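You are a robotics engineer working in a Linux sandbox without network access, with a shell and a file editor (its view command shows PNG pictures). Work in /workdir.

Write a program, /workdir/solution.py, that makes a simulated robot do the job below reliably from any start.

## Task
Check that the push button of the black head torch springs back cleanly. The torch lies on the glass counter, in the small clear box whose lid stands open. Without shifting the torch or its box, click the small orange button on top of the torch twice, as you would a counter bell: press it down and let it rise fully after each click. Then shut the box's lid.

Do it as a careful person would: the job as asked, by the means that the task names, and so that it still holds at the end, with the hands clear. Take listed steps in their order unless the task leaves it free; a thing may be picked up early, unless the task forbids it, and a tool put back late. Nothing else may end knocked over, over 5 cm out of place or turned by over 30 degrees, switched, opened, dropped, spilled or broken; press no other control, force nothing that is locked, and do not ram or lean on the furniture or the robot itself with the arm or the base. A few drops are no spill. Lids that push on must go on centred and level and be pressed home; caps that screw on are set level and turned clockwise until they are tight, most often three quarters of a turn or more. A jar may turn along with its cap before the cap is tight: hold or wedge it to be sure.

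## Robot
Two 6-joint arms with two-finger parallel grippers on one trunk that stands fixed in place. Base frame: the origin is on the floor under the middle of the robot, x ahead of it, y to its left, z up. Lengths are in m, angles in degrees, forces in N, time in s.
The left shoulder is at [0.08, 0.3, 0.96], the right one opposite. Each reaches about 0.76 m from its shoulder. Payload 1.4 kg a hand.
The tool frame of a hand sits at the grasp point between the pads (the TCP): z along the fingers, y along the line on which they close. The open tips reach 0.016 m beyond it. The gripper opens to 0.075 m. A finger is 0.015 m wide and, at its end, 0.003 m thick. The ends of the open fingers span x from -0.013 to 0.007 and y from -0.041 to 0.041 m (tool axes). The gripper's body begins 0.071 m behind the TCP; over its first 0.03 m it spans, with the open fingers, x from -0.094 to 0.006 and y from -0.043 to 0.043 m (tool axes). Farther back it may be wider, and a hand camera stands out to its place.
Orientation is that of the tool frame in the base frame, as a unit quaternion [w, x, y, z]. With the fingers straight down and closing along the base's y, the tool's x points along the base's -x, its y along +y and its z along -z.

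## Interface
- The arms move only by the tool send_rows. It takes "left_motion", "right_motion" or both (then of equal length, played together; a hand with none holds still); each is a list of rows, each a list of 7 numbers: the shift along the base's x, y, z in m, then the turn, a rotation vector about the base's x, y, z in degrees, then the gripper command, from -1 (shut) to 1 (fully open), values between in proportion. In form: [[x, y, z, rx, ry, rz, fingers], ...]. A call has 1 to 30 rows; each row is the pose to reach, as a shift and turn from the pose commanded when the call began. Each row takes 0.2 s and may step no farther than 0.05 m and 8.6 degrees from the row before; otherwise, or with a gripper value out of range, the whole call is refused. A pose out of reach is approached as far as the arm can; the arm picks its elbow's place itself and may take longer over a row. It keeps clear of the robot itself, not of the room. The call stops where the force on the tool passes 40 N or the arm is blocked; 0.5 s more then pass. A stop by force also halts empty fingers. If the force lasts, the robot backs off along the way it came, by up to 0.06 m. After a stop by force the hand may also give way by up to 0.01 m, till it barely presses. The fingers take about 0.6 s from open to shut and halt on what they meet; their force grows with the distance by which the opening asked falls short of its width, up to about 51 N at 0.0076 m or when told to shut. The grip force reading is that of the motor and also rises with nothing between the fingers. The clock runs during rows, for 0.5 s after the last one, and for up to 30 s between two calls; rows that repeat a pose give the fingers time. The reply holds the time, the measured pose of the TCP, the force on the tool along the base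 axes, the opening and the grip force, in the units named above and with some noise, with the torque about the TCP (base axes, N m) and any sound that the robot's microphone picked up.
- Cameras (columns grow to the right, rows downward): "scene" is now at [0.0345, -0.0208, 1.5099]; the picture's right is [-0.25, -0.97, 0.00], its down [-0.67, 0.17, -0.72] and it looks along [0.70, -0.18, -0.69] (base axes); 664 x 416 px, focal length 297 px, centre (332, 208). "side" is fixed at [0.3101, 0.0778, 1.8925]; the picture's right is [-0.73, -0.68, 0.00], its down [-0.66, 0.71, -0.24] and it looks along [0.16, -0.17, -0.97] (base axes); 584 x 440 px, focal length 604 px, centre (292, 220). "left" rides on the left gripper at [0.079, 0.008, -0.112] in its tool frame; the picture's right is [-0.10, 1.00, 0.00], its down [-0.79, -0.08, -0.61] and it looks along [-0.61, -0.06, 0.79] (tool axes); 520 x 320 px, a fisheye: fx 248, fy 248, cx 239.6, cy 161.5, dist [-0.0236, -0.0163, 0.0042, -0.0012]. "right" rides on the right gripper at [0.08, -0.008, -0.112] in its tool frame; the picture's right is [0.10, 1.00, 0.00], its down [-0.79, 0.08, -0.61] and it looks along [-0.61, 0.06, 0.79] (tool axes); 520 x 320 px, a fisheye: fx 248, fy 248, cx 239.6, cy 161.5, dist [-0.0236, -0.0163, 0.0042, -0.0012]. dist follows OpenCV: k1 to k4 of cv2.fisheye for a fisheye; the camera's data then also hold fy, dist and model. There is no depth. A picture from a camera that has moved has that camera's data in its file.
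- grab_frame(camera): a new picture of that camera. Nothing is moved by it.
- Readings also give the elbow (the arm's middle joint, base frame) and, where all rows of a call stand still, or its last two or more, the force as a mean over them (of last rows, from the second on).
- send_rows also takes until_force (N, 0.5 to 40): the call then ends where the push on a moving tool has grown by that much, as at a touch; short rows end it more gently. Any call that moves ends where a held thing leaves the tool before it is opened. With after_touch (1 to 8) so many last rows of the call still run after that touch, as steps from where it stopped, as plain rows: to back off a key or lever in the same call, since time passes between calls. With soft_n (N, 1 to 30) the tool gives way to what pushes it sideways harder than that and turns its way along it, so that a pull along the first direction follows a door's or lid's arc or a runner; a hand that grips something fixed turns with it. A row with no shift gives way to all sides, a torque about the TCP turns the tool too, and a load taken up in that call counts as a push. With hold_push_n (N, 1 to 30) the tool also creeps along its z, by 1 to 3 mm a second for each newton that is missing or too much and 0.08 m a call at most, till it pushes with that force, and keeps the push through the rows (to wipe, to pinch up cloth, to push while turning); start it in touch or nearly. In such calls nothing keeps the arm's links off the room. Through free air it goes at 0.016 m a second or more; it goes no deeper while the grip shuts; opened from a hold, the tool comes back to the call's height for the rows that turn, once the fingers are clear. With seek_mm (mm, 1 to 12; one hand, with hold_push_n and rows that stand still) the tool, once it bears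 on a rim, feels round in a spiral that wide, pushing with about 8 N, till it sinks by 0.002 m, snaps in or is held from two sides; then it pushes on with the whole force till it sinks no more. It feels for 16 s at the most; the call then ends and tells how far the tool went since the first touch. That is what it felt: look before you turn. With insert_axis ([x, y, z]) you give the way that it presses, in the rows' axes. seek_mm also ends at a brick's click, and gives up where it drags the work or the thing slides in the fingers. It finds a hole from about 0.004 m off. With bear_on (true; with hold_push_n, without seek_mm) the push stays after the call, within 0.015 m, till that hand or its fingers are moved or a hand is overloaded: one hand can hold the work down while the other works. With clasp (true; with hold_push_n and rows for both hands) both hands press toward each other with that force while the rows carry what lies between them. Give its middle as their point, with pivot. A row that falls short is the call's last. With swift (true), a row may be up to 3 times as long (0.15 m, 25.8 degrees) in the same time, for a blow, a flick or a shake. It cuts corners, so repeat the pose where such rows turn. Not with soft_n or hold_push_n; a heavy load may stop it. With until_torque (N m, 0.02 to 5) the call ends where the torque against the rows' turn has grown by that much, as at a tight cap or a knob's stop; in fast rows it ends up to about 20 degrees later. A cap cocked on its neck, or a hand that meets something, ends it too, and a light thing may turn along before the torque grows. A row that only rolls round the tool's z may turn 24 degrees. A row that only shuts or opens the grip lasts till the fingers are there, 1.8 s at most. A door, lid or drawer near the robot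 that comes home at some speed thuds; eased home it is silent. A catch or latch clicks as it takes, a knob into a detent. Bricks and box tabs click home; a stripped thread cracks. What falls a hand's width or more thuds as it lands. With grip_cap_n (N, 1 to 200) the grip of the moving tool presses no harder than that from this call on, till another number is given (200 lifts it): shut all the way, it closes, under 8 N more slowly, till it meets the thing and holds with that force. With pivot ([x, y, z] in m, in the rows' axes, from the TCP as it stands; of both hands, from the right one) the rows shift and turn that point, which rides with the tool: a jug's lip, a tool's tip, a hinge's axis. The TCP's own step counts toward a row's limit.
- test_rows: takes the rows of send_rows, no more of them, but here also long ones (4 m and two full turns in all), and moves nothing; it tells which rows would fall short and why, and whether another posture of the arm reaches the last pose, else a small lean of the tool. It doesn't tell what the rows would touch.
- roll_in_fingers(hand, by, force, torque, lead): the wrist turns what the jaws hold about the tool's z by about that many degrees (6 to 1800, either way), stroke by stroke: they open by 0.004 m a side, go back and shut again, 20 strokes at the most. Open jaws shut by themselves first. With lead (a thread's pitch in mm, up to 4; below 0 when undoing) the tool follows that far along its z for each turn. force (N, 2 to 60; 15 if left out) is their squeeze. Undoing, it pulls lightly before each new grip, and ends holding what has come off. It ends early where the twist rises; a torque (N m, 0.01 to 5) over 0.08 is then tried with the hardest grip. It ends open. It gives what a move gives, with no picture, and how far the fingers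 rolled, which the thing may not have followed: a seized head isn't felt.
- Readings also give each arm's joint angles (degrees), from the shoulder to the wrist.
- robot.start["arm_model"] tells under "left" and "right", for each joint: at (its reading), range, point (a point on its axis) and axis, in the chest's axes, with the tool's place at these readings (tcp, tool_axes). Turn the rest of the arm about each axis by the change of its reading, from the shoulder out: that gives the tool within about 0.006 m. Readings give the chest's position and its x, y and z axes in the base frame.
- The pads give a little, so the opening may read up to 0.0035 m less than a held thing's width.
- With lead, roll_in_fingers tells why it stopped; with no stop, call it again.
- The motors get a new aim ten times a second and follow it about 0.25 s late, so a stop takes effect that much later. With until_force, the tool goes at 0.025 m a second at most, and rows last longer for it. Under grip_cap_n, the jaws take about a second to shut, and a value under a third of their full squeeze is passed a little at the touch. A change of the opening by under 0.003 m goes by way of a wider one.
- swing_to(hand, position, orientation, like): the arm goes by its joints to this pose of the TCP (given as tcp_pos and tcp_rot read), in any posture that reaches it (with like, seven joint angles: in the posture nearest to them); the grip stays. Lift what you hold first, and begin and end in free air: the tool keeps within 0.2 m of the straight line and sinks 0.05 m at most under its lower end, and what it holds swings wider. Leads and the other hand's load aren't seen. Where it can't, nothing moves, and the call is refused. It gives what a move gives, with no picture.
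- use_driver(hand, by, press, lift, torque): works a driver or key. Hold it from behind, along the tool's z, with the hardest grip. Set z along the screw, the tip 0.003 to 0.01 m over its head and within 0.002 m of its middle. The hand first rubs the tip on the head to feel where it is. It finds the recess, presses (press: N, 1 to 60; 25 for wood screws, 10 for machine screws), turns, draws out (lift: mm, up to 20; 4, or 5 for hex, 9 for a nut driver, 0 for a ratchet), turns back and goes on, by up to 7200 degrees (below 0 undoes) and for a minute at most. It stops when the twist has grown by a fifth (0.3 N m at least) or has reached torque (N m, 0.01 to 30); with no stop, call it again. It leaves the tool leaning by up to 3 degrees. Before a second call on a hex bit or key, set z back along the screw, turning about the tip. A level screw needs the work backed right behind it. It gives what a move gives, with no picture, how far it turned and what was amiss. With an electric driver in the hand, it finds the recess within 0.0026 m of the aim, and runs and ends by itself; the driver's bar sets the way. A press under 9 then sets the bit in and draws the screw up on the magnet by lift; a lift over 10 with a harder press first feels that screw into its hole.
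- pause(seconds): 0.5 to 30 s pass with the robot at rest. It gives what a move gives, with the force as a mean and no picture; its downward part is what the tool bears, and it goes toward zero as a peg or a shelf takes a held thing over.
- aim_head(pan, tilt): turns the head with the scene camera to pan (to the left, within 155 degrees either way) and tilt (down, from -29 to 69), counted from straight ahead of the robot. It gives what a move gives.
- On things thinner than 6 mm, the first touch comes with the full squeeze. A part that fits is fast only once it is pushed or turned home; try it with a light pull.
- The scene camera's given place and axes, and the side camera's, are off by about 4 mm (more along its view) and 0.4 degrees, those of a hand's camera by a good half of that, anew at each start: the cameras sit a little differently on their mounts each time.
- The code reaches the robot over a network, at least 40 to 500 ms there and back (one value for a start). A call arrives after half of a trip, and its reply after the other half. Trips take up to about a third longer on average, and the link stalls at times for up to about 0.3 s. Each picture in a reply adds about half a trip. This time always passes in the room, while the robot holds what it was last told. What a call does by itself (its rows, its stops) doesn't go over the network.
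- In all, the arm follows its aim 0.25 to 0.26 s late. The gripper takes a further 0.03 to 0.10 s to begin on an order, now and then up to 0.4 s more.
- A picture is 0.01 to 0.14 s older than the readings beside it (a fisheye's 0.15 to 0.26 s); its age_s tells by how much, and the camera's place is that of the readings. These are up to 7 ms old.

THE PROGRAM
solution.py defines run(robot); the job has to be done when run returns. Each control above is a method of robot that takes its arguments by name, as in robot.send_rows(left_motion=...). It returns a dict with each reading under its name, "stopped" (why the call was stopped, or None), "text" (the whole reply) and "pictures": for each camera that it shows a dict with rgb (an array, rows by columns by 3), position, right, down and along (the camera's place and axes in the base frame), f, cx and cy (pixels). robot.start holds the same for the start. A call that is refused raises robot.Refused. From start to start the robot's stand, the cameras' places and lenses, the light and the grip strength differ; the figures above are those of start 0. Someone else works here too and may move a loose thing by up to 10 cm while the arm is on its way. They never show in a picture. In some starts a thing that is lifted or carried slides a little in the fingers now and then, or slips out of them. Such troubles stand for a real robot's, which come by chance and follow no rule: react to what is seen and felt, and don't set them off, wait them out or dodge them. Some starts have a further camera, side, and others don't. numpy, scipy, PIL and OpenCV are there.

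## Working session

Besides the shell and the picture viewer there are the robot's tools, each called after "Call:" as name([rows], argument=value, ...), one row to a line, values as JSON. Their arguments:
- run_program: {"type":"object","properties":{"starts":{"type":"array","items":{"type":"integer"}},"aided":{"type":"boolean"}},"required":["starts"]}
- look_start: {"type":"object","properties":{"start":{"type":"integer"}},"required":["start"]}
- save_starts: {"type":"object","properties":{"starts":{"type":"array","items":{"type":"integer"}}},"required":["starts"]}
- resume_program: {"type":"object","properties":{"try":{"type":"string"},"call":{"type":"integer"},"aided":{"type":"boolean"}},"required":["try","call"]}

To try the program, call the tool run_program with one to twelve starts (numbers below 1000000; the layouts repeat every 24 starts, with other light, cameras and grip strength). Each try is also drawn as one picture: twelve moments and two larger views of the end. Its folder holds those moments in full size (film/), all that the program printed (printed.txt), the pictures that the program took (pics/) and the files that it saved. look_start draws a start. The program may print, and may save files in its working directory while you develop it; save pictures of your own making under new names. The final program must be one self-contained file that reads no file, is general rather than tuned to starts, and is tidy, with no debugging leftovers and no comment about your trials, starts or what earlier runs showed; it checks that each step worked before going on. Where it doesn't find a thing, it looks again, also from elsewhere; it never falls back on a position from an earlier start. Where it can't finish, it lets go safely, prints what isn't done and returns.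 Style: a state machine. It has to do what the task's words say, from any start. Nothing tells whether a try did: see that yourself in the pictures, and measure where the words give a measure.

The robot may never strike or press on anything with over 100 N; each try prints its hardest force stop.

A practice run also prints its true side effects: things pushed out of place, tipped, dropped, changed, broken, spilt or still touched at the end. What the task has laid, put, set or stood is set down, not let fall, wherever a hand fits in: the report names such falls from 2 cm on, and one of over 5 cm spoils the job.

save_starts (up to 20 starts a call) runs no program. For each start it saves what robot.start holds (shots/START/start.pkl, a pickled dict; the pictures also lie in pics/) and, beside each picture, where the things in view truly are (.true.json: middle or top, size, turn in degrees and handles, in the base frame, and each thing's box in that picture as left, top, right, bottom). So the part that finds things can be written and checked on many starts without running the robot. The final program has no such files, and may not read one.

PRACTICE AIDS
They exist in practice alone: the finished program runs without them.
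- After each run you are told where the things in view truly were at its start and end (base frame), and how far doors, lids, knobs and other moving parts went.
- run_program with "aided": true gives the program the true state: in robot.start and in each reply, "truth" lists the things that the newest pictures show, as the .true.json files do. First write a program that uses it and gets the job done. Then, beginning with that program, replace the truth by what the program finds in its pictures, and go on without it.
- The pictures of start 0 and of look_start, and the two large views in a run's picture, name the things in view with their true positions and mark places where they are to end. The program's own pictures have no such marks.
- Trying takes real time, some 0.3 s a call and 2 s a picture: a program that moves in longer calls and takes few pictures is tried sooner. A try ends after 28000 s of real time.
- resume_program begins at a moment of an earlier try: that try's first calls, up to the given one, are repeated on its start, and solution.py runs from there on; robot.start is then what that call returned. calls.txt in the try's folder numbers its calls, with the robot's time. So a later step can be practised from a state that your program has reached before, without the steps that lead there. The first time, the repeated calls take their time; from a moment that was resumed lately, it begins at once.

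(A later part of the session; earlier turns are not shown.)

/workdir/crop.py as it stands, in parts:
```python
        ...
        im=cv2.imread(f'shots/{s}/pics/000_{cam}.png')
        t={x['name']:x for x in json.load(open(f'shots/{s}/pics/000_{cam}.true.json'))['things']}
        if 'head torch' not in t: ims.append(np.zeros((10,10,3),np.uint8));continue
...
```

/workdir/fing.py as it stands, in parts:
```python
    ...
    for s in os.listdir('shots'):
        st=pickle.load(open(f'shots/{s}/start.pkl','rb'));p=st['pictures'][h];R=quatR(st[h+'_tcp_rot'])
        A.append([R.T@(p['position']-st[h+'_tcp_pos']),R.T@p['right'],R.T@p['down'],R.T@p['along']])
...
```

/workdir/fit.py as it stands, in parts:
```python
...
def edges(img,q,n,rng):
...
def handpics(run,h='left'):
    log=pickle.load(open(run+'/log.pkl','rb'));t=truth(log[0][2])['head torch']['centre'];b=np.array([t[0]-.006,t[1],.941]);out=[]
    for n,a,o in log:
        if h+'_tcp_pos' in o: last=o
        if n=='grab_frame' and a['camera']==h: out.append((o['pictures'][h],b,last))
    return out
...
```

View /workdir/v/a.png

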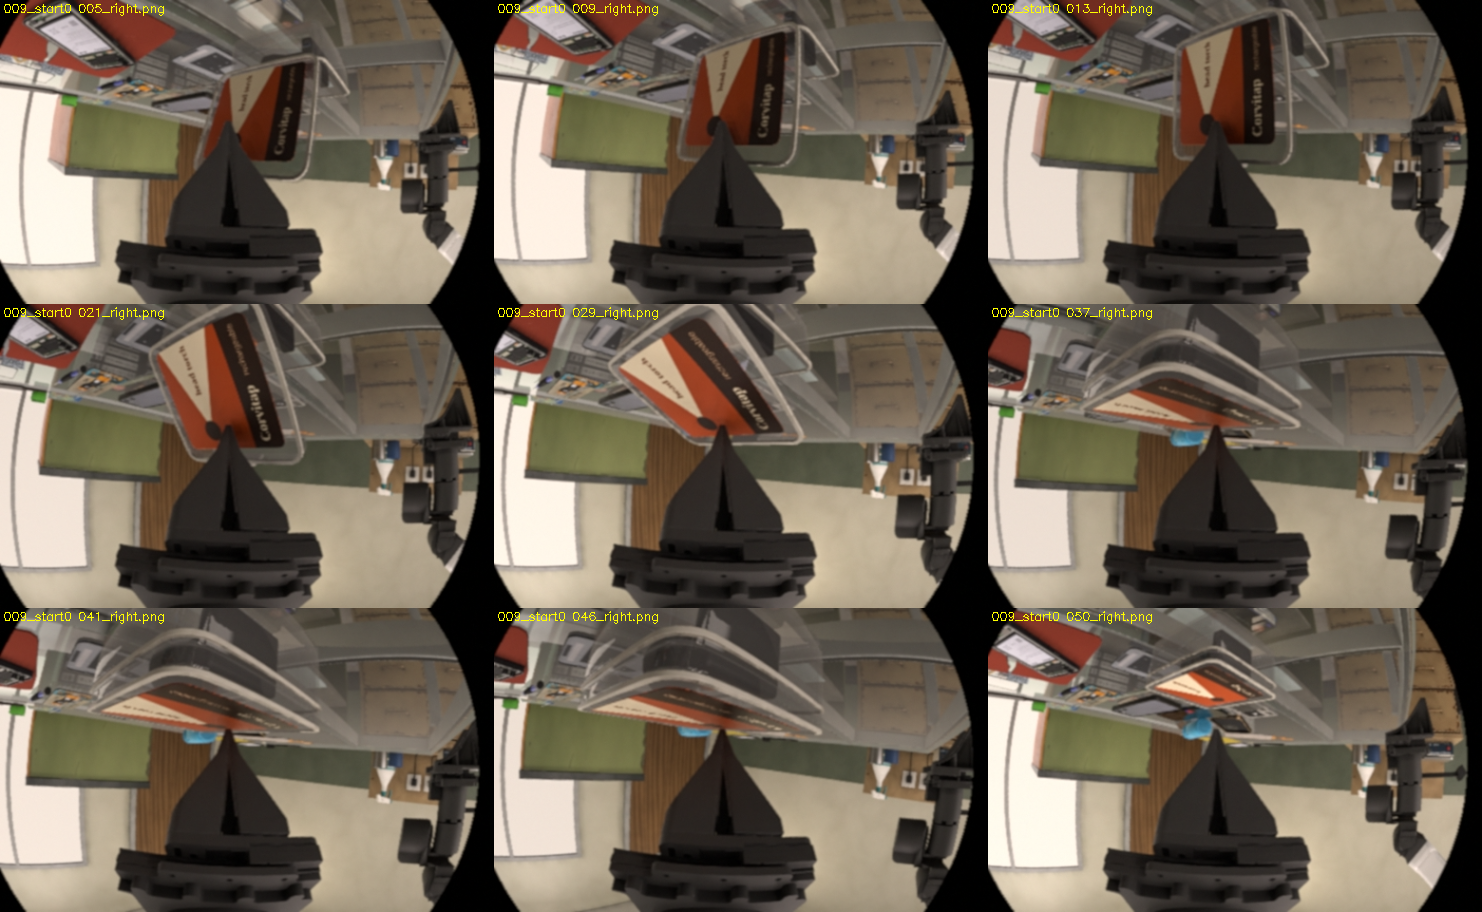

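```bash
cd /workdir; mkdir -p src; cat > src/1_base.py <<'E'
"""Click the head torch's button twice, then shut the lid of its box.

The left hand finds the torch with its own camera, lines its shut fingertips up
over the button and presses straight down. The right hand then pushes the lid
along its arc until the catch takes.
"""
from dataclasses import dataclass

import cv2
import numpy as np
from scipy.ndimage import gaussian_filter, map_coordinates, maximum_filter
from scipy.optimize import least_squares
from scipy.spatial.transform import Rotation

UP = np.array([0.0, 0.0, 1.0])
COUNTER_HEIGHT = 0.90           # first guess only; the hand camera measures it

# Torch frame: origin on top of the button, x along the barrel to the lamp.
BUTTON_HEIGHT = 0.041           # over the counter
BUTTON_RADIUS = 0.00385
BUTTON_TRAVEL = 0.002
BARREL_Z = -0.0181
TORCH_NOD = 1.2                 # degrees by which it rests lamp down

# Tool frame: the shut fingers end in a chisel edge along x.
TIP = np.array([0.0, 0.0, 0.016])
TIP_HALF_THICKNESS = 0.0018
FINGER_FACE_X = 0.0065          # the face that the hand camera sees
FINGER_PROFILE = ((-0.050, -0.012, 0.016), (0.0225, 0.0069, TIP_HALF_THICKNESS))


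class Trouble(Exception):
    """A step cannot be finished."""


# ---------------------------------------------------------------- geometry

def turn(axis, degrees):
    return Rotation.from_euler(axis, degrees, degrees=True).as_matrix()


def from_rotvec(degrees):
    return Rotation.from_rotvec(degrees, degrees=True).as_matrix()


def to_rotvec(matrix):
    return Rotation.from_matrix(matrix).as_rotvec(degrees=True)


def bearing(vector):
    return float(np.degrees(np.arctan2(vector[1], vector[0])))


def hand_axes(heading, lean, roll):
    """Tool axes with the fingers leaning from straight down toward heading."""
    return turn("z", heading) @ turn("y", 180 - lean) @ turn("z", roll)


class View:
    """One picture with its camera model."""

    def __init__(self, picture):
        self.rgb = np.asarray(picture["rgb"], np.float32)
        self.position = np.array(picture["position"], float)
        self.axes = np.array([picture[k] for k in ("right", "down", "along")], float)
        self.focal = np.array([picture["f"], picture.get("fy", picture["f"])])
        self.centre = np.array([picture["cx"], picture["cy"]])
        self.fisheye = picture.get("dist") if picture.get("model") == "fisheye" else None
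        self.grey = gaussian_filter(self.rgb.mean(axis=2), 0.6)
        self.warmth = gaussian_filter(self.rgb[..., 0] - self.rgb[..., 2], 0.6)
        self.hidden = np.zeros(self.grey.shape, np.uint8)

    def _stretch(self, angle):
        return 1 + sum(k * angle ** (2 * i + 2) for i, k in enumerate(self.fisheye))

    def project(self, points):
        local = (np.asarray(points) - self.position) @ self.axes.T
        across, depth = local[..., :2], local[..., 2:]
        if self.fisheye is None:
            return self.centre + self.focal * across / np.maximum(depth, 1e-6)
        radius = np.maximum(np.linalg.norm(across, axis=-1, keepdims=True), 1e-9)
        angle = np.arctan2(radius, depth)
        return self.centre + self.focal * across / radius * angle * self._stretch(angle)

    def ray(self, pixel):
        across = (np.asarray(pixel, float) - self.centre) / self.focal
        radius = max(np.linalg.norm(across), 1e-9)
        angle = np.arctan(radius)
        if self.fisheye is not None:
            for _ in range(8):
                angle = radius / self._stretch(angle)
        return np.append(across / radius * np.sin(angle), np.cos(angle)) @ self.axes

    def shows(self, pixels):
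        height, width = self.grey.shape
        inside = np.all((pixels > 2) & (pixels < (width - 3, height - 3)), axis=-1)
        return inside & (sample(self.hidden, pixels, order=0) == 0)


def sample(image, pixels, order=1):
    return map_coordinates(image, [pixels[..., 1], pixels[..., 0]], order=order, mode="nearest")


def find_edges(image, pixels, normals, reach):
    """Offset along each normal to the nearest strong rise, and its steepness."""
    offsets = np.arange(-reach - 1, reach + 1.01, 0.25)
    lines = pixels[:, None] + offsets[None, :, None] * normals[:, None]
    sideways = (normals[:, ::-1] * (-1, 1))[:, None]
    values = np.mean([sample(image, lines + k * sideways) for k in (-0.7, 0, 0.7)], axis=0)
    slopes, offsets = (values[:, 8:] - values[:, :-8]) / 2, offsets[4:-4]
    best = np.argmax(slopes * np.exp(-0.5 * (offsets / reach) ** 2), axis=1)
    peaks = slopes[np.arange(len(pixels)), best]
    weights = np.clip(slopes - 0.6 * peaks[:, None], 0, None)
    weights *= np.abs(offsets[None] - offsets[best, None]) < 1.3
    found = (weights * offsets).sum(axis=1) / np.maximum(weights.sum(axis=1), 1e-9)
    return found, peaks * ((best > 0) & (best < len(offsets) - 1))


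def robust(errors, scale):
    return np.sign(errors) * scale * np.sqrt(np.log1p((errors / scale) ** 2))


E
cat > src/2_torch.py <<'E'
# ---------------------------------------------------------------- seeing the torch

def torch_parts():
    """The torch as convex point clouds: back plate, barrel, lamp, button."""
    angles = np.linspace(0, 2 * np.pi, 48, endpoint=False)
    cos, sin, one = np.cos(angles), np.sin(angles), np.ones(48)

    def rings(*sections):
        return np.vstack([np.c_[x * one, r * cos, BARREL_Z + r * sin] for x, r in sections])

    steps, rounding = (-1, -0.4, 0.4, 1), 0.0037
    outward = np.array([(x, y, z) for x in steps for y in steps for z in steps])
    outward /= np.linalg.norm(outward, axis=1, keepdims=True)
    core = np.array([0.006, 0.025, 0.0189]) - rounding
    plate = (-0.01895, 0, BARREL_Z) + np.sign(outward) * core + outward * rounding
    barrel = rings((-0.0129, 0.0145), (0.0133, 0.0145))
    lamp = rings((0.0133, 0.0145), (0.0293, 0.0185), (0.0379, 0.0183))
    button = np.vstack([np.c_[BUTTON_RADIUS * cos, BUTTON_RADIUS * sin, z * one]
                        for z in (0, -0.003)])
    return [part @ turn("y", TORCH_NOD).T for part in (plate, barrel, lamp, button)]


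TORCH_PARTS = torch_parts()


@dataclass
class Pose:
    """Where a thing is seen, and how well its model matches the picture."""
    origin: np.ndarray
    axes: np.ndarray
    match: float = 0.0

    def place(self, points):
        return np.asarray(points) @ self.axes.T + self.origin

    def varied(self, change):
        """Turned by change[:3] degrees and shifted by change[3:] millimetres."""
        return Pose(self.origin + change[3:] * 1e-3, from_rotvec(change[:3]) @ self.axes)

    @property
    def yaw(self):
        return bearing(self.axes[:, 0])


def torch_outline(view, pose):
    """Model points on the torch's outline, their normals, and which are the button's."""
    hulls = []
    for part in TORCH_PARTS:
        pixels = view.project(pose.place(part))
        order = cv2.convexHull(pixels.astype(np.float32), returnPoints=False).ravel()
        corners = pixels[order]
        sides = np.roll(corners, -1, axis=0) - corners
        lengths = np.maximum(np.linalg.norm(sides, axis=1), 1e-9)
        hulls.append((part[order], corners, lengths, sides[:, ::-1] * (1, -1) / lengths[:, None]))
    pieces = []
    for index, (points, _, lengths, normals) in enumerate(hulls):
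        is_button = index == len(hulls) - 1
        run = np.append(0, np.cumsum(lengths))
        marks = np.linspace(0, run[-1], 40 if is_button else 90, endpoint=False)
        side = np.searchsorted(run, marks, side="right") - 1
        share = ((marks - run[side]) / lengths[side])[:, None]
        spots = points[side] * (1 - share) + np.roll(points, -1, axis=0)[side] * share
        pixels = view.project(pose.place(spots))
        keep = view.shows(pixels)
        if is_button:
            keep &= spots[:, 2] > -0.002
        else:
            for other, (_, corners, _, walls) in enumerate(hulls):
                if other != index:
                    keep &= ((pixels[:, None] - corners) * walls).sum(axis=2).max(axis=1) > 1
        pieces.append((spots[keep], normals[side][keep], np.full(keep.sum(), is_button)))
    return [np.concatenate(column) for column in zip(*pieces)]


def torch_edges(view, pose, reach):
    """Outline points with the edge pixels found near them, normals and weights."""
    points, normals, on_button = torch_outline(view, pose)
    pixels = view.project(pose.place(points))
    body = find_edges(view.grey, pixels, normals, reach)
    button = find_edges(-view.warmth, pixels, normals, min(reach, 3))
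    offsets, steepness = np.where(on_button, button, body)
    weights = np.clip((steepness - 2) / 6, 0, 1)
    return points, pixels + offsets[:, None] * normals, normals, weights


def fit_torch(view, guess):
    """Pull the model's outline onto the picture's edges."""
    size = view.focal[0] * 0.05 / np.linalg.norm(guess.origin - view.position)
    # The head camera is well calibrated but far; a hand camera is near but askew.
    slack = np.array([5, 5, 20, 50, 50, 30] if view.fisheye is not None else [0.1, 0.1, 20, 50, 50, 1])
    change = np.zeros(6)
    for reach in np.maximum(size * np.array([0.08, 0.05, 0.035, 0.02, 0.02]), 1.5):
        points, found, normals, weights = torch_edges(view, guess.varied(change), reach)
        if len(points) < 60:
            return Pose(guess.origin, guess.axes)
        if reach > 0.03 * size:
            weights = weights * (points[:, 2] > BARREL_Z - 0.006)   # the box's rim crosses lower down

        def errors(trial):
            return ((view.project(guess.varied(trial).place(points)) - found) * normals).sum(axis=1)

        change = least_squares(
            lambda trial: np.append(weights * robust(errors(trial), reach / 5), 0.5 * trial / slack),
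            change, method="lm").x
    pose = guess.varied(change)
    pose.match = float(np.mean((np.abs(errors(change)) < 0.6) & (weights > 0.3)))
    return pose


def orange_spots(view):
    """Places on the buttons' level at which a small orange spot has a dark surround."""
    red, green, blue = np.moveaxis(view.rgb, 2, 0)
    orange = gaussian_filter(np.clip(np.minimum(red - green, 3 * (green - blue) + 10), 0, None), 1.0)
    peaks = (orange == maximum_filter(orange, 9)) & (orange > 12) & (view.hidden == 0)
    circle = np.array([(np.cos(a), np.sin(a)) for a in np.arange(24) * np.pi / 12])
    spots = []
    for pixel in np.argwhere(peaks)[:, ::-1]:
        ray = view.ray(pixel)
        distance = (COUNTER_HEIGHT + BUTTON_HEIGHT - view.position[2]) / min(ray[2], -1e-6)
        if not 0.08 < distance < 1.2:
            continue
        radius = view.focal[0] * BUTTON_RADIUS / distance
        ring = pixel + circle * (2 * radius + 1.5)
        peak = orange[pixel[1], pixel[0]]
        if np.percentile(sample(orange, ring), 80) > 0.35 * peak:
            continue
        patch = pixel + np.mgrid[-12:13, -12:13].reshape(2, -1).T
        weights = np.clip(sample(orange, patch) - peak / 2, 0, None)
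        weights *= np.linalg.norm(patch - pixel, axis=1) < 2 * radius + 1
        ray = view.ray(weights @ patch / weights.sum())
        darkness = np.percentile(sample(view.grey, ring), 40)
        spots.append((peak / (darkness + 10), view.position + ray * distance))
    return [place for _, place in sorted(spots, key=lambda spot: -spot[0])[:4]]


def outline_contrast(view, pose):
    """How much brighter the picture is just outside the outline than inside."""
    points, normals, on_button = torch_outline(view, pose)
    if len(points) < 60:
        return -1.0
    pixels = view.project(pose.place(points))[~on_button]
    step = normals[~on_button] * view.focal[0] * 0.004 / np.linalg.norm(pose.origin - view.position)
    outside, inside = sample(view.grey, pixels + step), sample(view.grey, pixels - step)
    return float(np.mean((outside - inside) / (outside + inside + 10)))


def find_torch(view, expected=None):
    """The torch's pose in this picture, or None."""
    if expected is not None:
        pose = fit_torch(view, expected)
        if pose.match > 0.8:
            return pose
    fits = [] if expected is None else [pose]
    scales = (0.93, 1.0, 1.07) if view.fisheye is not None else (1.0,)
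    for spot in orange_spots(view):
        guesses = [Pose(view.position + (spot - view.position) * scale, turn("z", yaw))
                   for yaw in range(0, 360, 10) for scale in scales]
        guesses.sort(key=lambda guess: -outline_contrast(view, guess))
        fits += [fit_torch(view, guess) for guess in guesses[:3]]
        if max(fit.match for fit in fits) > 0.8:
            break
    best = max(fits, key=lambda fit: fit.match, default=None)
    return best if best is not None and best.match > 0.65 else None


E
cat > t_scene.py <<'E'
import pickle,os,json,time,sys
exec(open('src/1_base.py').read()+open('src/2_torch.py').read())
np.set_printoptions(precision=3,suppress=True,linewidth=160)
for s in sorted(map(int,os.listdir('shots'))):
    st=pickle.load(open(f'shots/{s}/start.pkl','rb'));out=''
    for cam in ('scene',):
        t={x['name']:x for x in json.load(open(f'shots/{s}/pics/000_{cam}.true.json'))['things']}['head torch']['centre']
        b=np.array([t[0]-.006,t[1],.941]);v=View(st['pictures'][cam]);t0=time.time()
        p=find_torch(v);sp=orange_spots(v)
        others=[]
        for spot in sp:
            if np.linalg.norm(spot-b)>.03:
                g=sorted([Pose(spot,turn('z',y)) for y in range(0,360,10)],key=lambda g:-outline_contrast(v,g))
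                others.append(round(max(fit_torch(v,x).match for x in g[:3]),2))
        out+=str((None if p is None else (np.round((p.origin-b)*1e3,1),round(p.yaw,1),round(p.match,2),round(outline_contrast(v,p),2)),[int(np.linalg.norm(x-b)<.03) for x in sp],others,round(time.time()-t0,1)))
    print(s,out.replace('array',''))
E
python3 t_scene.py
```

```text
0 ((([18.2,  4.2,  0. ]), -0.8, 0.72, 0.34), [1, 0, 0, 0], [0.24, 0.36, 0.27], 1.8)
1 ((([4.8, 9.7, 0.5]), 0.5, 0.73, 0.35), [1, 0, 0], [0.3, 0.19], 1.4)
2 ((([ 5.9,  0.4, -0.8]), -0.1, 0.73, 0.35), [1, 0, 0, 0], [0.21, 0.17, 0.26], 2.2)
3 ((([ 1.5, -7.8,  0. ]), -0.1, 0.72, 0.33), [1, 0, 0, 0], [0.23, 0.25, 0.21], 2.0)
4 ((([ 6.7, -1.6,  0.4]), -0.1, 0.75, 0.36), [1, 0, 0, 0], [0.29, 0.22, 0.24], 1.6)
5 (None, [1, 0, 0, 0], [0.23, 0.28, 0.24], 2.2)
6 ((([13.3,  2.3, -0.1]), -0.1, 0.73, 0.34), [1, 0, 0], [0.25, 0.31], 1.5)
7 ((([8.4, 2.3, 0.9]), 0.3, 0.74, 0.34), [1, 0], [0.23], 1.2)
8 ((([5.7, 3.7, 0.6]), -0.1, 0.76, 0.35), [1, 0, 0, 0], [0.23, 0.2, 0.25], 2.1)
9 ((([ 5.5,  4.2, -0.7]), -0.2, 0.68, 0.27), [1, 0, 0, 0], [0.28, 0.29, 0.29], 2.3)
10 ((([ 0.1,  4.2, -0.4]), -0.4, 0.73, 0.36), [1, 0], [0.34], 1.2)
11 ((([ 8. , -1.5,  0.4]), -0.0, 0.75, 0.35), [1, 0, 0, 0], [0.25, 0.29, 0.26], 2.0)
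12 ((([ 0.3, -2.4, -0.6]), -0.1, 0.73, 0.3), [1, 0, 0, 0], [0.35, 0.24, 0.34], 2.3)
13 ((([-1.3, -0.8, -0.1]), 0.2, 0.73, 0.35), [1, 0, 0, 0], [0.2, 0.26, 0.25], 2.4)
14 ((([1.4, 8. , 0. ]), -0.0, 0.73, 0.35), [1, 0, 0, 0], [0.32, 0.25, 0.13], 2.2)
15 ((([-1.3,  0.9, -1. ]), 0.2, 0.73, 0.3), [1, 0, 0, 0], [0.25, 0.24, 0.17], 2.4)
16 ((([ 8.9,  3.1, -0.2]), -0.2, 0.72, 0.36), [1, 0, 0, 0], [0.25, 0.23, 0.29], 2.1)
17 ((([4.8, 0.8, 0.6]), -1.1, 0.73, 0.34), [1, 0, 0, 0], [0.22, 0.28, 0.26], 2.2)
18 ((([-1.1,  0.9, -1. ]), -0.4, 0.69, 0.33), [1, 0, 0, 0], [0.21, 0.25, 0.16], 2.0)
19 ((([ 3.9,  0.2, -0.4]), -0.2, 0.72, 0.34), [1, 0, 0, 0], [0.2, 0.29, 0.25], 1.5)
20 ((([17. , -3.3, -0.7]), -0.2, 0.67, 0.3), [1, 0, 0], [0.17, 0.23], 1.1)
21 ((([ 7.1,  1.2, -0.2]), 0.1, 0.75, 0.34), [1, 0, 0, 0], [0.34, 0.2, 0.23], 1.8)
22 ((([1.2, 3.3, 0.3]), 0.6, 0.72, 0.28), [1, 0, 0], [0.23, 0.3], 1.3)
23 ((([2.4, 4. , 0.4]), 0.3, 0.75, 0.36), [1, 0, 0, 0], [0.4, 0.34, 0.32], 2.0)
24 ((([ 7.6, -4. ,  1. ]), -0.9, 0.69, 0.33), [1, 0, 0], [0.25, 0.18], 1.4)
25 ((([ 2.9, -5.9,  0.8]), -0.6, 0.72, 0.35), [1, 0, 0, 0], [0.29, 0.3, 0.17], 1.6)
26 ((([11.2,  4.2,  0.6]), -0.1, 0.68, 0.34), [1, 0, 0, 0], [0.19, 0.26, 0.15], 1.4)
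27 ((([ 3.3, -4.2,  0.7]), 0.4, 0.72, 0.34), [1, 0], [0.19], 0.8)
28 ((([-0.7, -0. ,  0.4]), -0.0, 0.75, 0.34), [1, 0, 0, 0], [0.19, 0.2, 0.22], 1.6)
29 ((([-8.4,  4.1,  0. ]), 0.3, 0.75, 0.36), [1, 0, 0, 0], [0.31, 0.21, 0.28], 3.1)
30 ((([ 2.1,  3.5, -0.7]), 0.3, 0.76, 0.34), [1, 0], [0.13], 1.4)
31 ((([ 2.1, -1.3, -0.6]), 0.0, 0.74, 0.31), [1, 0, 0, 0], [0.25, 0.28, 0.18], 1.8)
32 ((([-3.1, -0.9,  0.4]), 0.4, 0.75, 0.35), [1, 0, 0, 0], [0.17, 0.16, 0.25], 1.6)
33 ((([ 5.6, -4.9, -0.5]), -0.4, 0.74, 0.29), [1, 0, 0, 0], [0.26, 0.23, 0.31], 2.0)
34 ((([19.5, -0.4,  0.5]), 0.0, 0.76, 0.36), [1, 0, 0], [0.27, 0.23], 1.0)
35 ((([ 6.5,  5.2, -0.7]), 0.3, 0.73, 0.28), [1, 0, 0, 0], [0.26, 0.31, 0.17], 1.6)
36 ((([ 4.3,  2.7, -0. ]), -0.1, 0.74, 0.31), [1, 0, 0, 0], [0.22, 0.21, 0.2], 1.5)
37 ((([ 4.4,  0.9, -0.4]), 0.6, 0.73, 0.33), [1, 0, 0, 0], [0.36, 0.23, 0.24], 1.7)
38 ((([-0.6, -0.2, -0.1]), 0.5, 0.73, 0.37), [1, 0, 0, 0], [0.18, 0.31, 0.32], 1.9)
39 ((([-5.1,  2.1, -0.1]), -0.2, 0.69, 0.33), [1, 0, 0, 0], [0.3, 0.21, 0.29], 2.5)
```

```bash
cd /workdir; python3 - <<'E'
s=open('src/2_torch.py').read()
s=s.replace('''    """Outline points with the edge pixels found near them, normals and weights."""''','''    """The outline, with the edge pixels found near it and their weights."""''')
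s=s.replace("return points, pixels + offsets[:, None] * normals, normals, weights","return points, normals, on_button, pixels + offsets[:, None] * normals, weights")
s=s.replace("points, found, normals, weights = torch_edges","points, normals, on_button, found, weights = torch_edges")
s=s.replace("pose.match = float(np.mean((np.abs(errors(change)) < 0.6) & (weights > 0.3)))","pose.match = float(np.mean(((np.abs(errors(change)) < 0.6) & (weights > 0.3))[~on_button]))")
open('src/2_torch.py','w').write(s)
E
python3 t_scene.py | awk '{print}' | sed 's/.*\]), \(.*\)/\1/' | cut -c1-60 | sort -t, -k2 | sed -n '1,4p;38,40p'
cat > src/4_arm.py <<'E'
# ---------------------------------------------------------------- the arms

JOINTS = [0, 1, 3, 4, 5, 6]     # the third of the seven listed joints is a dummy
SWIVEL, SHOULDER, ELBOW, WRIST_PITCH, WRIST_YAW, WRIST_ROLL = range(6)
JOINT_STIFFNESS = np.array([80.0, 80.0, 80.0, 10.0, 10.0, 10.0])    # N m / rad


class Arm:
    """One arm: its kinematics, its latest readings and its moves."""

    def __init__(self, robot, side):
        model = robot.start["arm_model"][side]
        chest = np.array(robot.start["chest position"])
        self.robot, self.side, self.reading = robot, side, robot.start
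        self.model_joints = np.array(model["at"])[JOINTS]
        self.limits = np.array(model["range"])[JOINTS]
        self.pivots = np.array(model["point"])[JOINTS] + chest
        self.hinges = np.array(model["axis"])[JOINTS]
        self.hinges /= np.linalg.norm(self.hinges, axis=1, keepdims=True)
        self.model_tool = Pose(np.array(model["tcp"]) + chest, np.array(model["tool_axes"]).T)
        self.camera = View(robot.start["pictures"][side])
        self.camera_axes = self.camera.axes @ self.tool.axes
        self.camera_place = (self.camera.position - self.tool.origin) @ self.tool.axes
        self.camera_shift = np.zeros(3)
        self.pictures = []
        self.sounds = []

    @property
    def joints(self):
        return np.array(self.reading[self.side + "_joint angles"])[JOINTS]

    @property
    def tool(self):
        w, x, y, z = self.reading[self.side + "_tcp_rot"]
        return Pose(np.array(self.reading[self.side + "_tcp_pos"]),
                    Rotation.from_quat([x, y, z, w]).as_matrix())

    def forward(self, joints):
        """The tool's pose at these joint angles, and the Jacobian of its tip (per radian)."""
        link, pivots, hinges = Pose(np.zeros(3), np.eye(3)), [], []
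        for pivot, hinge, angle in zip(self.pivots, self.hinges, joints - self.model_joints):
            pivots.append(link.place(pivot))
            hinges.append(link.axes @ hinge)
            swing = from_rotvec(hinge * angle)
            link = Pose(link.place(pivot - swing @ pivot), link.axes @ swing)
        tool = Pose(link.place(self.model_tool.origin), link.axes @ self.model_tool.axes)
        return tool, np.hstack([np.cross(hinges, tool.place(TIP) - pivots), hinges]).T

    def inverse(self, tip, axes):
        """Joint angles that give this fingertip pose with room to spare, or None."""
        joints = self.model_joints.copy()
        weight = np.array([1, 1, 1, 0.2, 0.2, 0.2])
        for _ in range(40):
            tool, jacobian = self.forward(joints)
            error = np.append(tip - tool.place(TIP), np.radians(to_rotvec(axes @ tool.axes.T))) * weight
            if np.linalg.norm(error) < 1e-4:
                inside = np.all((joints > self.limits[:, 0] + 6) & (joints < self.limits[:, 1] - 6))
                return joints if inside and joints[ELBOW] > 38 else None
            jacobian = jacobian * weight[:, None]
            step = jacobian.T @ np.linalg.solve(jacobian @ jacobian.T + 1e-5 * np.eye(6), error)
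            joints += np.degrees(step) * min(1, 0.3 / np.abs(step).max())
        return None

    def play(self, poses, rest=2):
        """Follow tool poses, the first being the present one, with the fingers shut."""
        poses = list(poses) + [poses[-1]] * rest
        for first in range(0, len(poses) - 1, 30):
            start = poses[first]
            rows = [[*(pose.origin - start.origin).tolist(),
                     *to_rotvec(pose.axes @ start.axes.T).tolist(), -1.0]
                    for pose in poses[first + 1:first + 31]]
            self.reading = self.robot.send_rows(**{self.side + "_motion": rows})
            self.sounds += [line for line in self.reading["text"].splitlines() if line.startswith("heard")]
            if self.reading["stopped"]:
                raise Trouble(f"the {self.side} hand was stopped: {self.reading['stopped']}")

    def turn_joints(self, *changes, pace=0.025, rest=2):
        """Turn the joints by each of these changes in turn, at pace metres a row."""
        joints = self.joints
        poses = [self.forward(joints)[0]]
        for change in changes:
            before, after = poses[-1], self.forward(joints + change)[0]
            rows = int(np.ceil(max(np.linalg.norm(after.origin - before.origin) / pace,
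                                   np.linalg.norm(to_rotvec(after.axes @ before.axes.T)) / 6,
                                   np.abs(change).max() / 6, 1)))
            poses += [self.forward(joints + change * row / rows)[0] for row in range(1, rows + 1)]
            joints = joints + change
        self.play(poses, rest)

    def shift(self, offset, pace=0.025):
        """Move the hand in a straight line without turning it."""
        tool = self.tool
        rows = max(1, int(np.ceil(np.linalg.norm(offset) / pace)))
        self.play([Pose(tool.origin + offset * row / rows, tool.axes) for row in range(rows + 1)])

    def go(self, tip, axes, pace=0.025):
        """Bring the fingertips to a pose, as the motors read it."""
        joints = self.inverse(tip, axes)
        if joints is None:
            raise Trouble(f"the {self.side} hand cannot reach the box")
        for _ in range(3):
            self.turn_joints(joints - self.joints, pace=pace)
            if np.linalg.norm(self.tool.place(TIP) - tip) < 0.02:
                return
        raise Trouble(f"the {self.side} hand does not get where it is sent")

    def creep(self, offset):
        """Shift the fingertips finely, feeding the joints until friction lets them go."""
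        used = [SHOULDER, WRIST_PITCH, WRIST_YAW]
        goal = self.tool.place(TIP) + offset
        for _ in range(10):
            before = self.joints
            levers = np.radians(self.forward(before)[1][:3, used])
            wanted = np.linalg.solve(levers, goal - self.tool.place(TIP))
            due = np.abs(wanted) * np.linalg.norm(levers, axis=0) > (0.0015, 0.0005, 0.0005)
            if not due.any():
                return
            change = np.zeros(6)
            change[used] = due * np.sign(wanted) * np.maximum(np.abs(wanted), 0.25)
            self.turn_joints(change, pace=0.005, rest=1)

    def look(self):
        """A new picture of the hand camera, with the fingers masked out."""
        view = View(self.robot.grab_frame(camera=self.side)["pictures"][self.side])
        self.pictures.append(view.grey)
        points, normals = self.finger_outline()
        margin = self.camera_view(points) + normals * 4
        cv2.fillConvexPoly(view.hidden, cv2.convexHull(margin.astype(np.int32)), 1)
        view.hidden[int(margin[:, 1].max()):] = 1
        return view

    def camera_view(self, points):
        """Pixels of tool-frame points in this hand's camera."""
        local = (points - self.camera_place - self.camera_shift) @ self.camera_axes.T
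        return self.camera.project(self.camera.position + local @ self.camera.axes)

    def finger_outline(self):
        """Tool-frame points on the outline of the shut fingers, and their normals in the picture."""
        z = np.linspace(-0.048, 0.014, 32)
        side = np.c_[np.full_like(z, FINGER_FACE_X), np.interp(z, *FINGER_PROFILE), z]
        end = np.array([(FINGER_FACE_X, y, TIP[2]) for y in np.linspace(0.0006, -0.0006, 6)])
        pieces = (side, end, side[::-1] * (1, -1, 1))
        along = np.vstack([np.gradient(self.camera_view(piece), axis=0) for piece in pieces])
        return np.vstack(pieces), along[:, ::-1] * (-1, 1) / np.linalg.norm(along, axis=1, keepdims=True)

    def calibrate(self):
        """Find how the camera sits on its mount from the fingers' outline; False if unclear."""
        blend = np.mean(self.pictures, axis=0)
        for reach in (8, 4, 2, 2):
            points, normals = self.finger_outline()
            pixels = self.camera_view(points)
            offsets, steepness = find_edges(blend, pixels, normals, reach)
            found, weights = pixels + offsets[:, None] * normals, np.clip((steepness - 2) / 8, 0, 1)

            def errors(move):
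                return ((self.camera_view(points - move * 1e-3) - found) * normals).sum(axis=1)

            move = least_squares(
                lambda move: np.append(weights * robust(errors(move), reach / 4),
                                       0.1 * (move + self.camera_shift * 1e3)),
                np.zeros(3), method="lm").x
            fits = (np.abs(errors(move)) < 0.8) & (weights > 0.3)
            self.camera_shift = self.camera_shift + move * 1e-3
        return fits.mean() > 0.7

    def tool_in(self, view):
        """The tool's pose where this picture's camera places it."""
        axes = view.axes.T @ self.camera_axes
        return Pose(view.position - axes @ (self.camera_place + self.camera_shift), axes)


E
cat > t_hand.py <<'E'
import pickle,os,json,time,sys
exec(open('src/1_base.py').read()+open('src/2_torch.py').read()+open('src/4_arm.py').read())
np.set_printoptions(precision=3,suppress=True,linewidth=160)
class Fake:
    def grab_frame(s,camera): return s.o
for run in ('runs/006_start0','runs/008_start9','runs/008_start13'):
    log=pickle.load(open(run+'/log.pkl','rb'));r=Fake();r.start=log[0][2];a=Arm(r,'left')
    t={x['name']:x for x in r.start['truth']}['head torch']['centre'];b=np.array([t[0]-.006,t[1],.941])
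    for n,k,o in log:
        if n=='grab_frame' and k['camera']=='left':
            r.o=o;v=a.look();ok=a.calibrate();t0=time.time();p=find_torch(v)
            print(run[-3:],ok,a.camera_shift*1e3,'d%.2f'%np.linalg.norm(b-v.position),None if p is None else (np.round((p.origin-b)*1e3,1),to_rotvec(p.axes).round(1),round(p.match,2)),round(time.time()-t0,1))
E
python3 t_hand.py | sed 's/array//g'
```

```text
-0.1, 0.67, 0.33), [1, 0, 0, 0], [0.17, 0.25, 0.2], 1.7)
-0.2, 0.67, 0.34), [1, 0, 0, 0], [0.1, 0.23, 0.19], 1.6)
-0.8, 0.67, 0.34), [1, 0, 0, 0], [0.14, 0.32, 0.2], 2.1)
0.4, 0.67, 0.34), [1, 0], [0.12], 1.0)
39 (None, [1, 0, 0, 0], [0.33, 0.2, 0.22], 2.5)
20 (None, [1, 0, 0], [0.07, 0.19], 1.5)
24 (None, [1, 0, 0], [0.17, 0.09], 1.5)
rt0 True [ 1.283  2.542 -3.651] d0.29 (([ -2.9,   6.1, -21.8]), ([ 1.8,  3.8, -1.7]), 0.95) 0.4
rt0 True [ 1.196  2.532 -3.56 ] d0.21 (([ -1.5,   2.8, -10.2]), ([-0.4,  4.5, -1.1]), 0.96) 0.4
rt0 True [ 1.2    2.536 -3.608] d0.18 (([ 0. ,  3.3, -7.3]), ([-0.6,  4.3, -1.1]), 0.76) 2.3
rt0 True [ 1.28   2.557 -3.752] d0.16 (([ 1.9,  3.3, -7.4]), ([-0.5,  4.7, -1. ]), 0.92) 0.5
rt0 True [ 1.453  2.58  -4.036] d0.16 (([ 3.2,  3.4, -7.5]), ([-0.5,  4.4, -1.1]), 0.93) 0.5
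rt9 True [ 0.896 -0.028 -0.533] d0.34 None 1.1
rt9 True [ 0.872 -0.043 -0.448] d0.22 (([-1.1, -0. , -2.6]), ([-0.2,  1.1, -0.1]), 0.94) 0.5
rt9 True [ 1.255  0.006 -1.023] d0.21 (([ 1.1,  1.7, -1.2]), ([-0.5,  0.7,  0.3]), 0.76) 2.4
rt9 True [ 1.719  0.054 -1.743] d0.18 (([ 0.5, -0.6, -0.6]), ([-0.5,  0.9,  0.1]), 1.0) 0.5
rt9 True [ 2.093  0.098 -2.347] d0.17 (([ 1. , -0.3, -0.7]), ([-0.5,  0.9, -0.2]), 0.95) 0.5
rt9 True [ 2.268  0.123 -2.659] d0.17 (([-0.6, -1.1, -0.7]), ([-0.3,  1.1,  0. ]), 0.96) 0.6
rt9 True [ 2.316  0.133 -2.749] d0.16 (([0. , 0.1, 0.2]), ([-0.2,  0.7,  0.2]), 0.97) 0.5
rt9 True [ 2.128  0.11  -2.446] d0.16 (([-0.7, -0.1, -0.1]), ([-0.2,  0.5,  0.3]), 0.88) 0.5
rt9 True [ 2.001  0.095 -2.234] d0.17 (([-0.2,  1.7, -0.9]), ([-0.2,  1.1,  0.2]), 0.91) 0.5
rt9 True [ 2.135  0.104 -2.442] d0.17 (([-0.9,  2.3, -0.8]), ([-0.6,  1.3,  0. ]), 0.93) 0.5
rt9 True [ 2.292  0.121 -2.678] d0.17 (([-1.4,  2.2, -0.7]), ([-0.2,  1. ,  0.2]), 0.95) 0.5
rt9 True [ 2.466  0.14  -2.942] d0.16 (([-0.8,  1.9, -0.7]), ([-0.4,  1.2,  0.1]), 0.96) 0.6
rt9 True [ 2.594  0.154 -3.14 ] d0.20 (([-3.3,  0.4, -1.1]), ([-0. ,  1.3, -0. ]), 0.87) 0.6
rt9 True [ 2.639  0.16  -3.202] d0.20 (([-1.3,  0.9, -1.7]), ([-0.3,  0.3,  0.7]), 0.88) 0.6
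rt9 True [ 2.723  0.173 -3.334] d0.21 None 2.8
t13 True [ 4.343 -0.217 -1.881] d0.37 None 1.6
t13 True [ 4.488 -0.203 -2.07 ] d0.22 (([ 2.1,  6.7, -3.6]), ([ 1.7,  0.9, -1.8]), 0.93) 0.3
t13 True [ 4.583 -0.178 -2.205] d0.21 (([ 1.1,  5.4, -4.3]), ([ 1.6,  1. , -1.6]), 0.78) 2.3
t13 True [ 4.692 -0.167 -2.373] d0.18 (([ 1. ,  2.3, -2.6]), ([ 1.7,  1.1, -2. ]), 1.0) 0.4
t13 True [ 4.729 -0.153 -2.429] d0.18 (([ 1.4,  3.6, -3.3]), ([ 1.7,  1.1, -2. ]), 0.99) 0.5
t13 True [ 4.547 -0.17  -2.179] d0.17 (([ 0.9,  4.4, -1.9]), ([ 2. ,  1.1, -1.9]), 0.97) 0.4
t13 True [ 4.501 -0.172 -2.112] d0.16 (([ 1.4,  5. , -0.6]), ([ 2.4,  1.2, -1.7]), 0.96) 0.4
t13 True [ 4.426 -0.183 -2.004] d0.16 (([ 1.8,  5.6, -0.3]), ([ 2.7,  1.4, -0.9]), 0.88) 0.4
t13 True [ 4.248 -0.203 -1.721] d0.17 (([ 3.7,  7.2, -1.3]), ([ 2.1,  0.8, -1.5]), 0.92) 0.4
t13 True [ 4.26  -0.205 -1.741] d0.17 (([ 4.5,  5.7, -1.2]), ([ 1.3,  0.7, -1.9]), 0.94) 0.5
t13 True [ 4.4   -0.189 -1.948] d0.16 (([ 4.4,  4.3, -0.6]), ([ 1.1, -0. , -1.4]), 0.94) 0.4
t13 True [ 4.498 -0.179 -2.09 ] d0.16 (([ 5.2,  3.5, -1.7]), ([ 0.4,  0.1, -1.2]), 0.95) 0.6
t13 True [ 4.586 -0.17  -2.219] d0.21 (([ 1.3,  2.7, -1.5]), ([ 0.3,  0.6, -2. ]), 0.84) 0.5
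t13 True [ 4.625 -0.163 -2.275] d0.20 (([ 2.5,  4.5, -1.2]), ([ 1.8,  0.9, -1.9]), 0.93) 0.4
t13 True [ 4.661 -0.153 -2.327] d0.21 (([ 2.4,  4.5, -1.9]), ([ 1.7,  0.5, -1.8]), 0.99) 0.4
```

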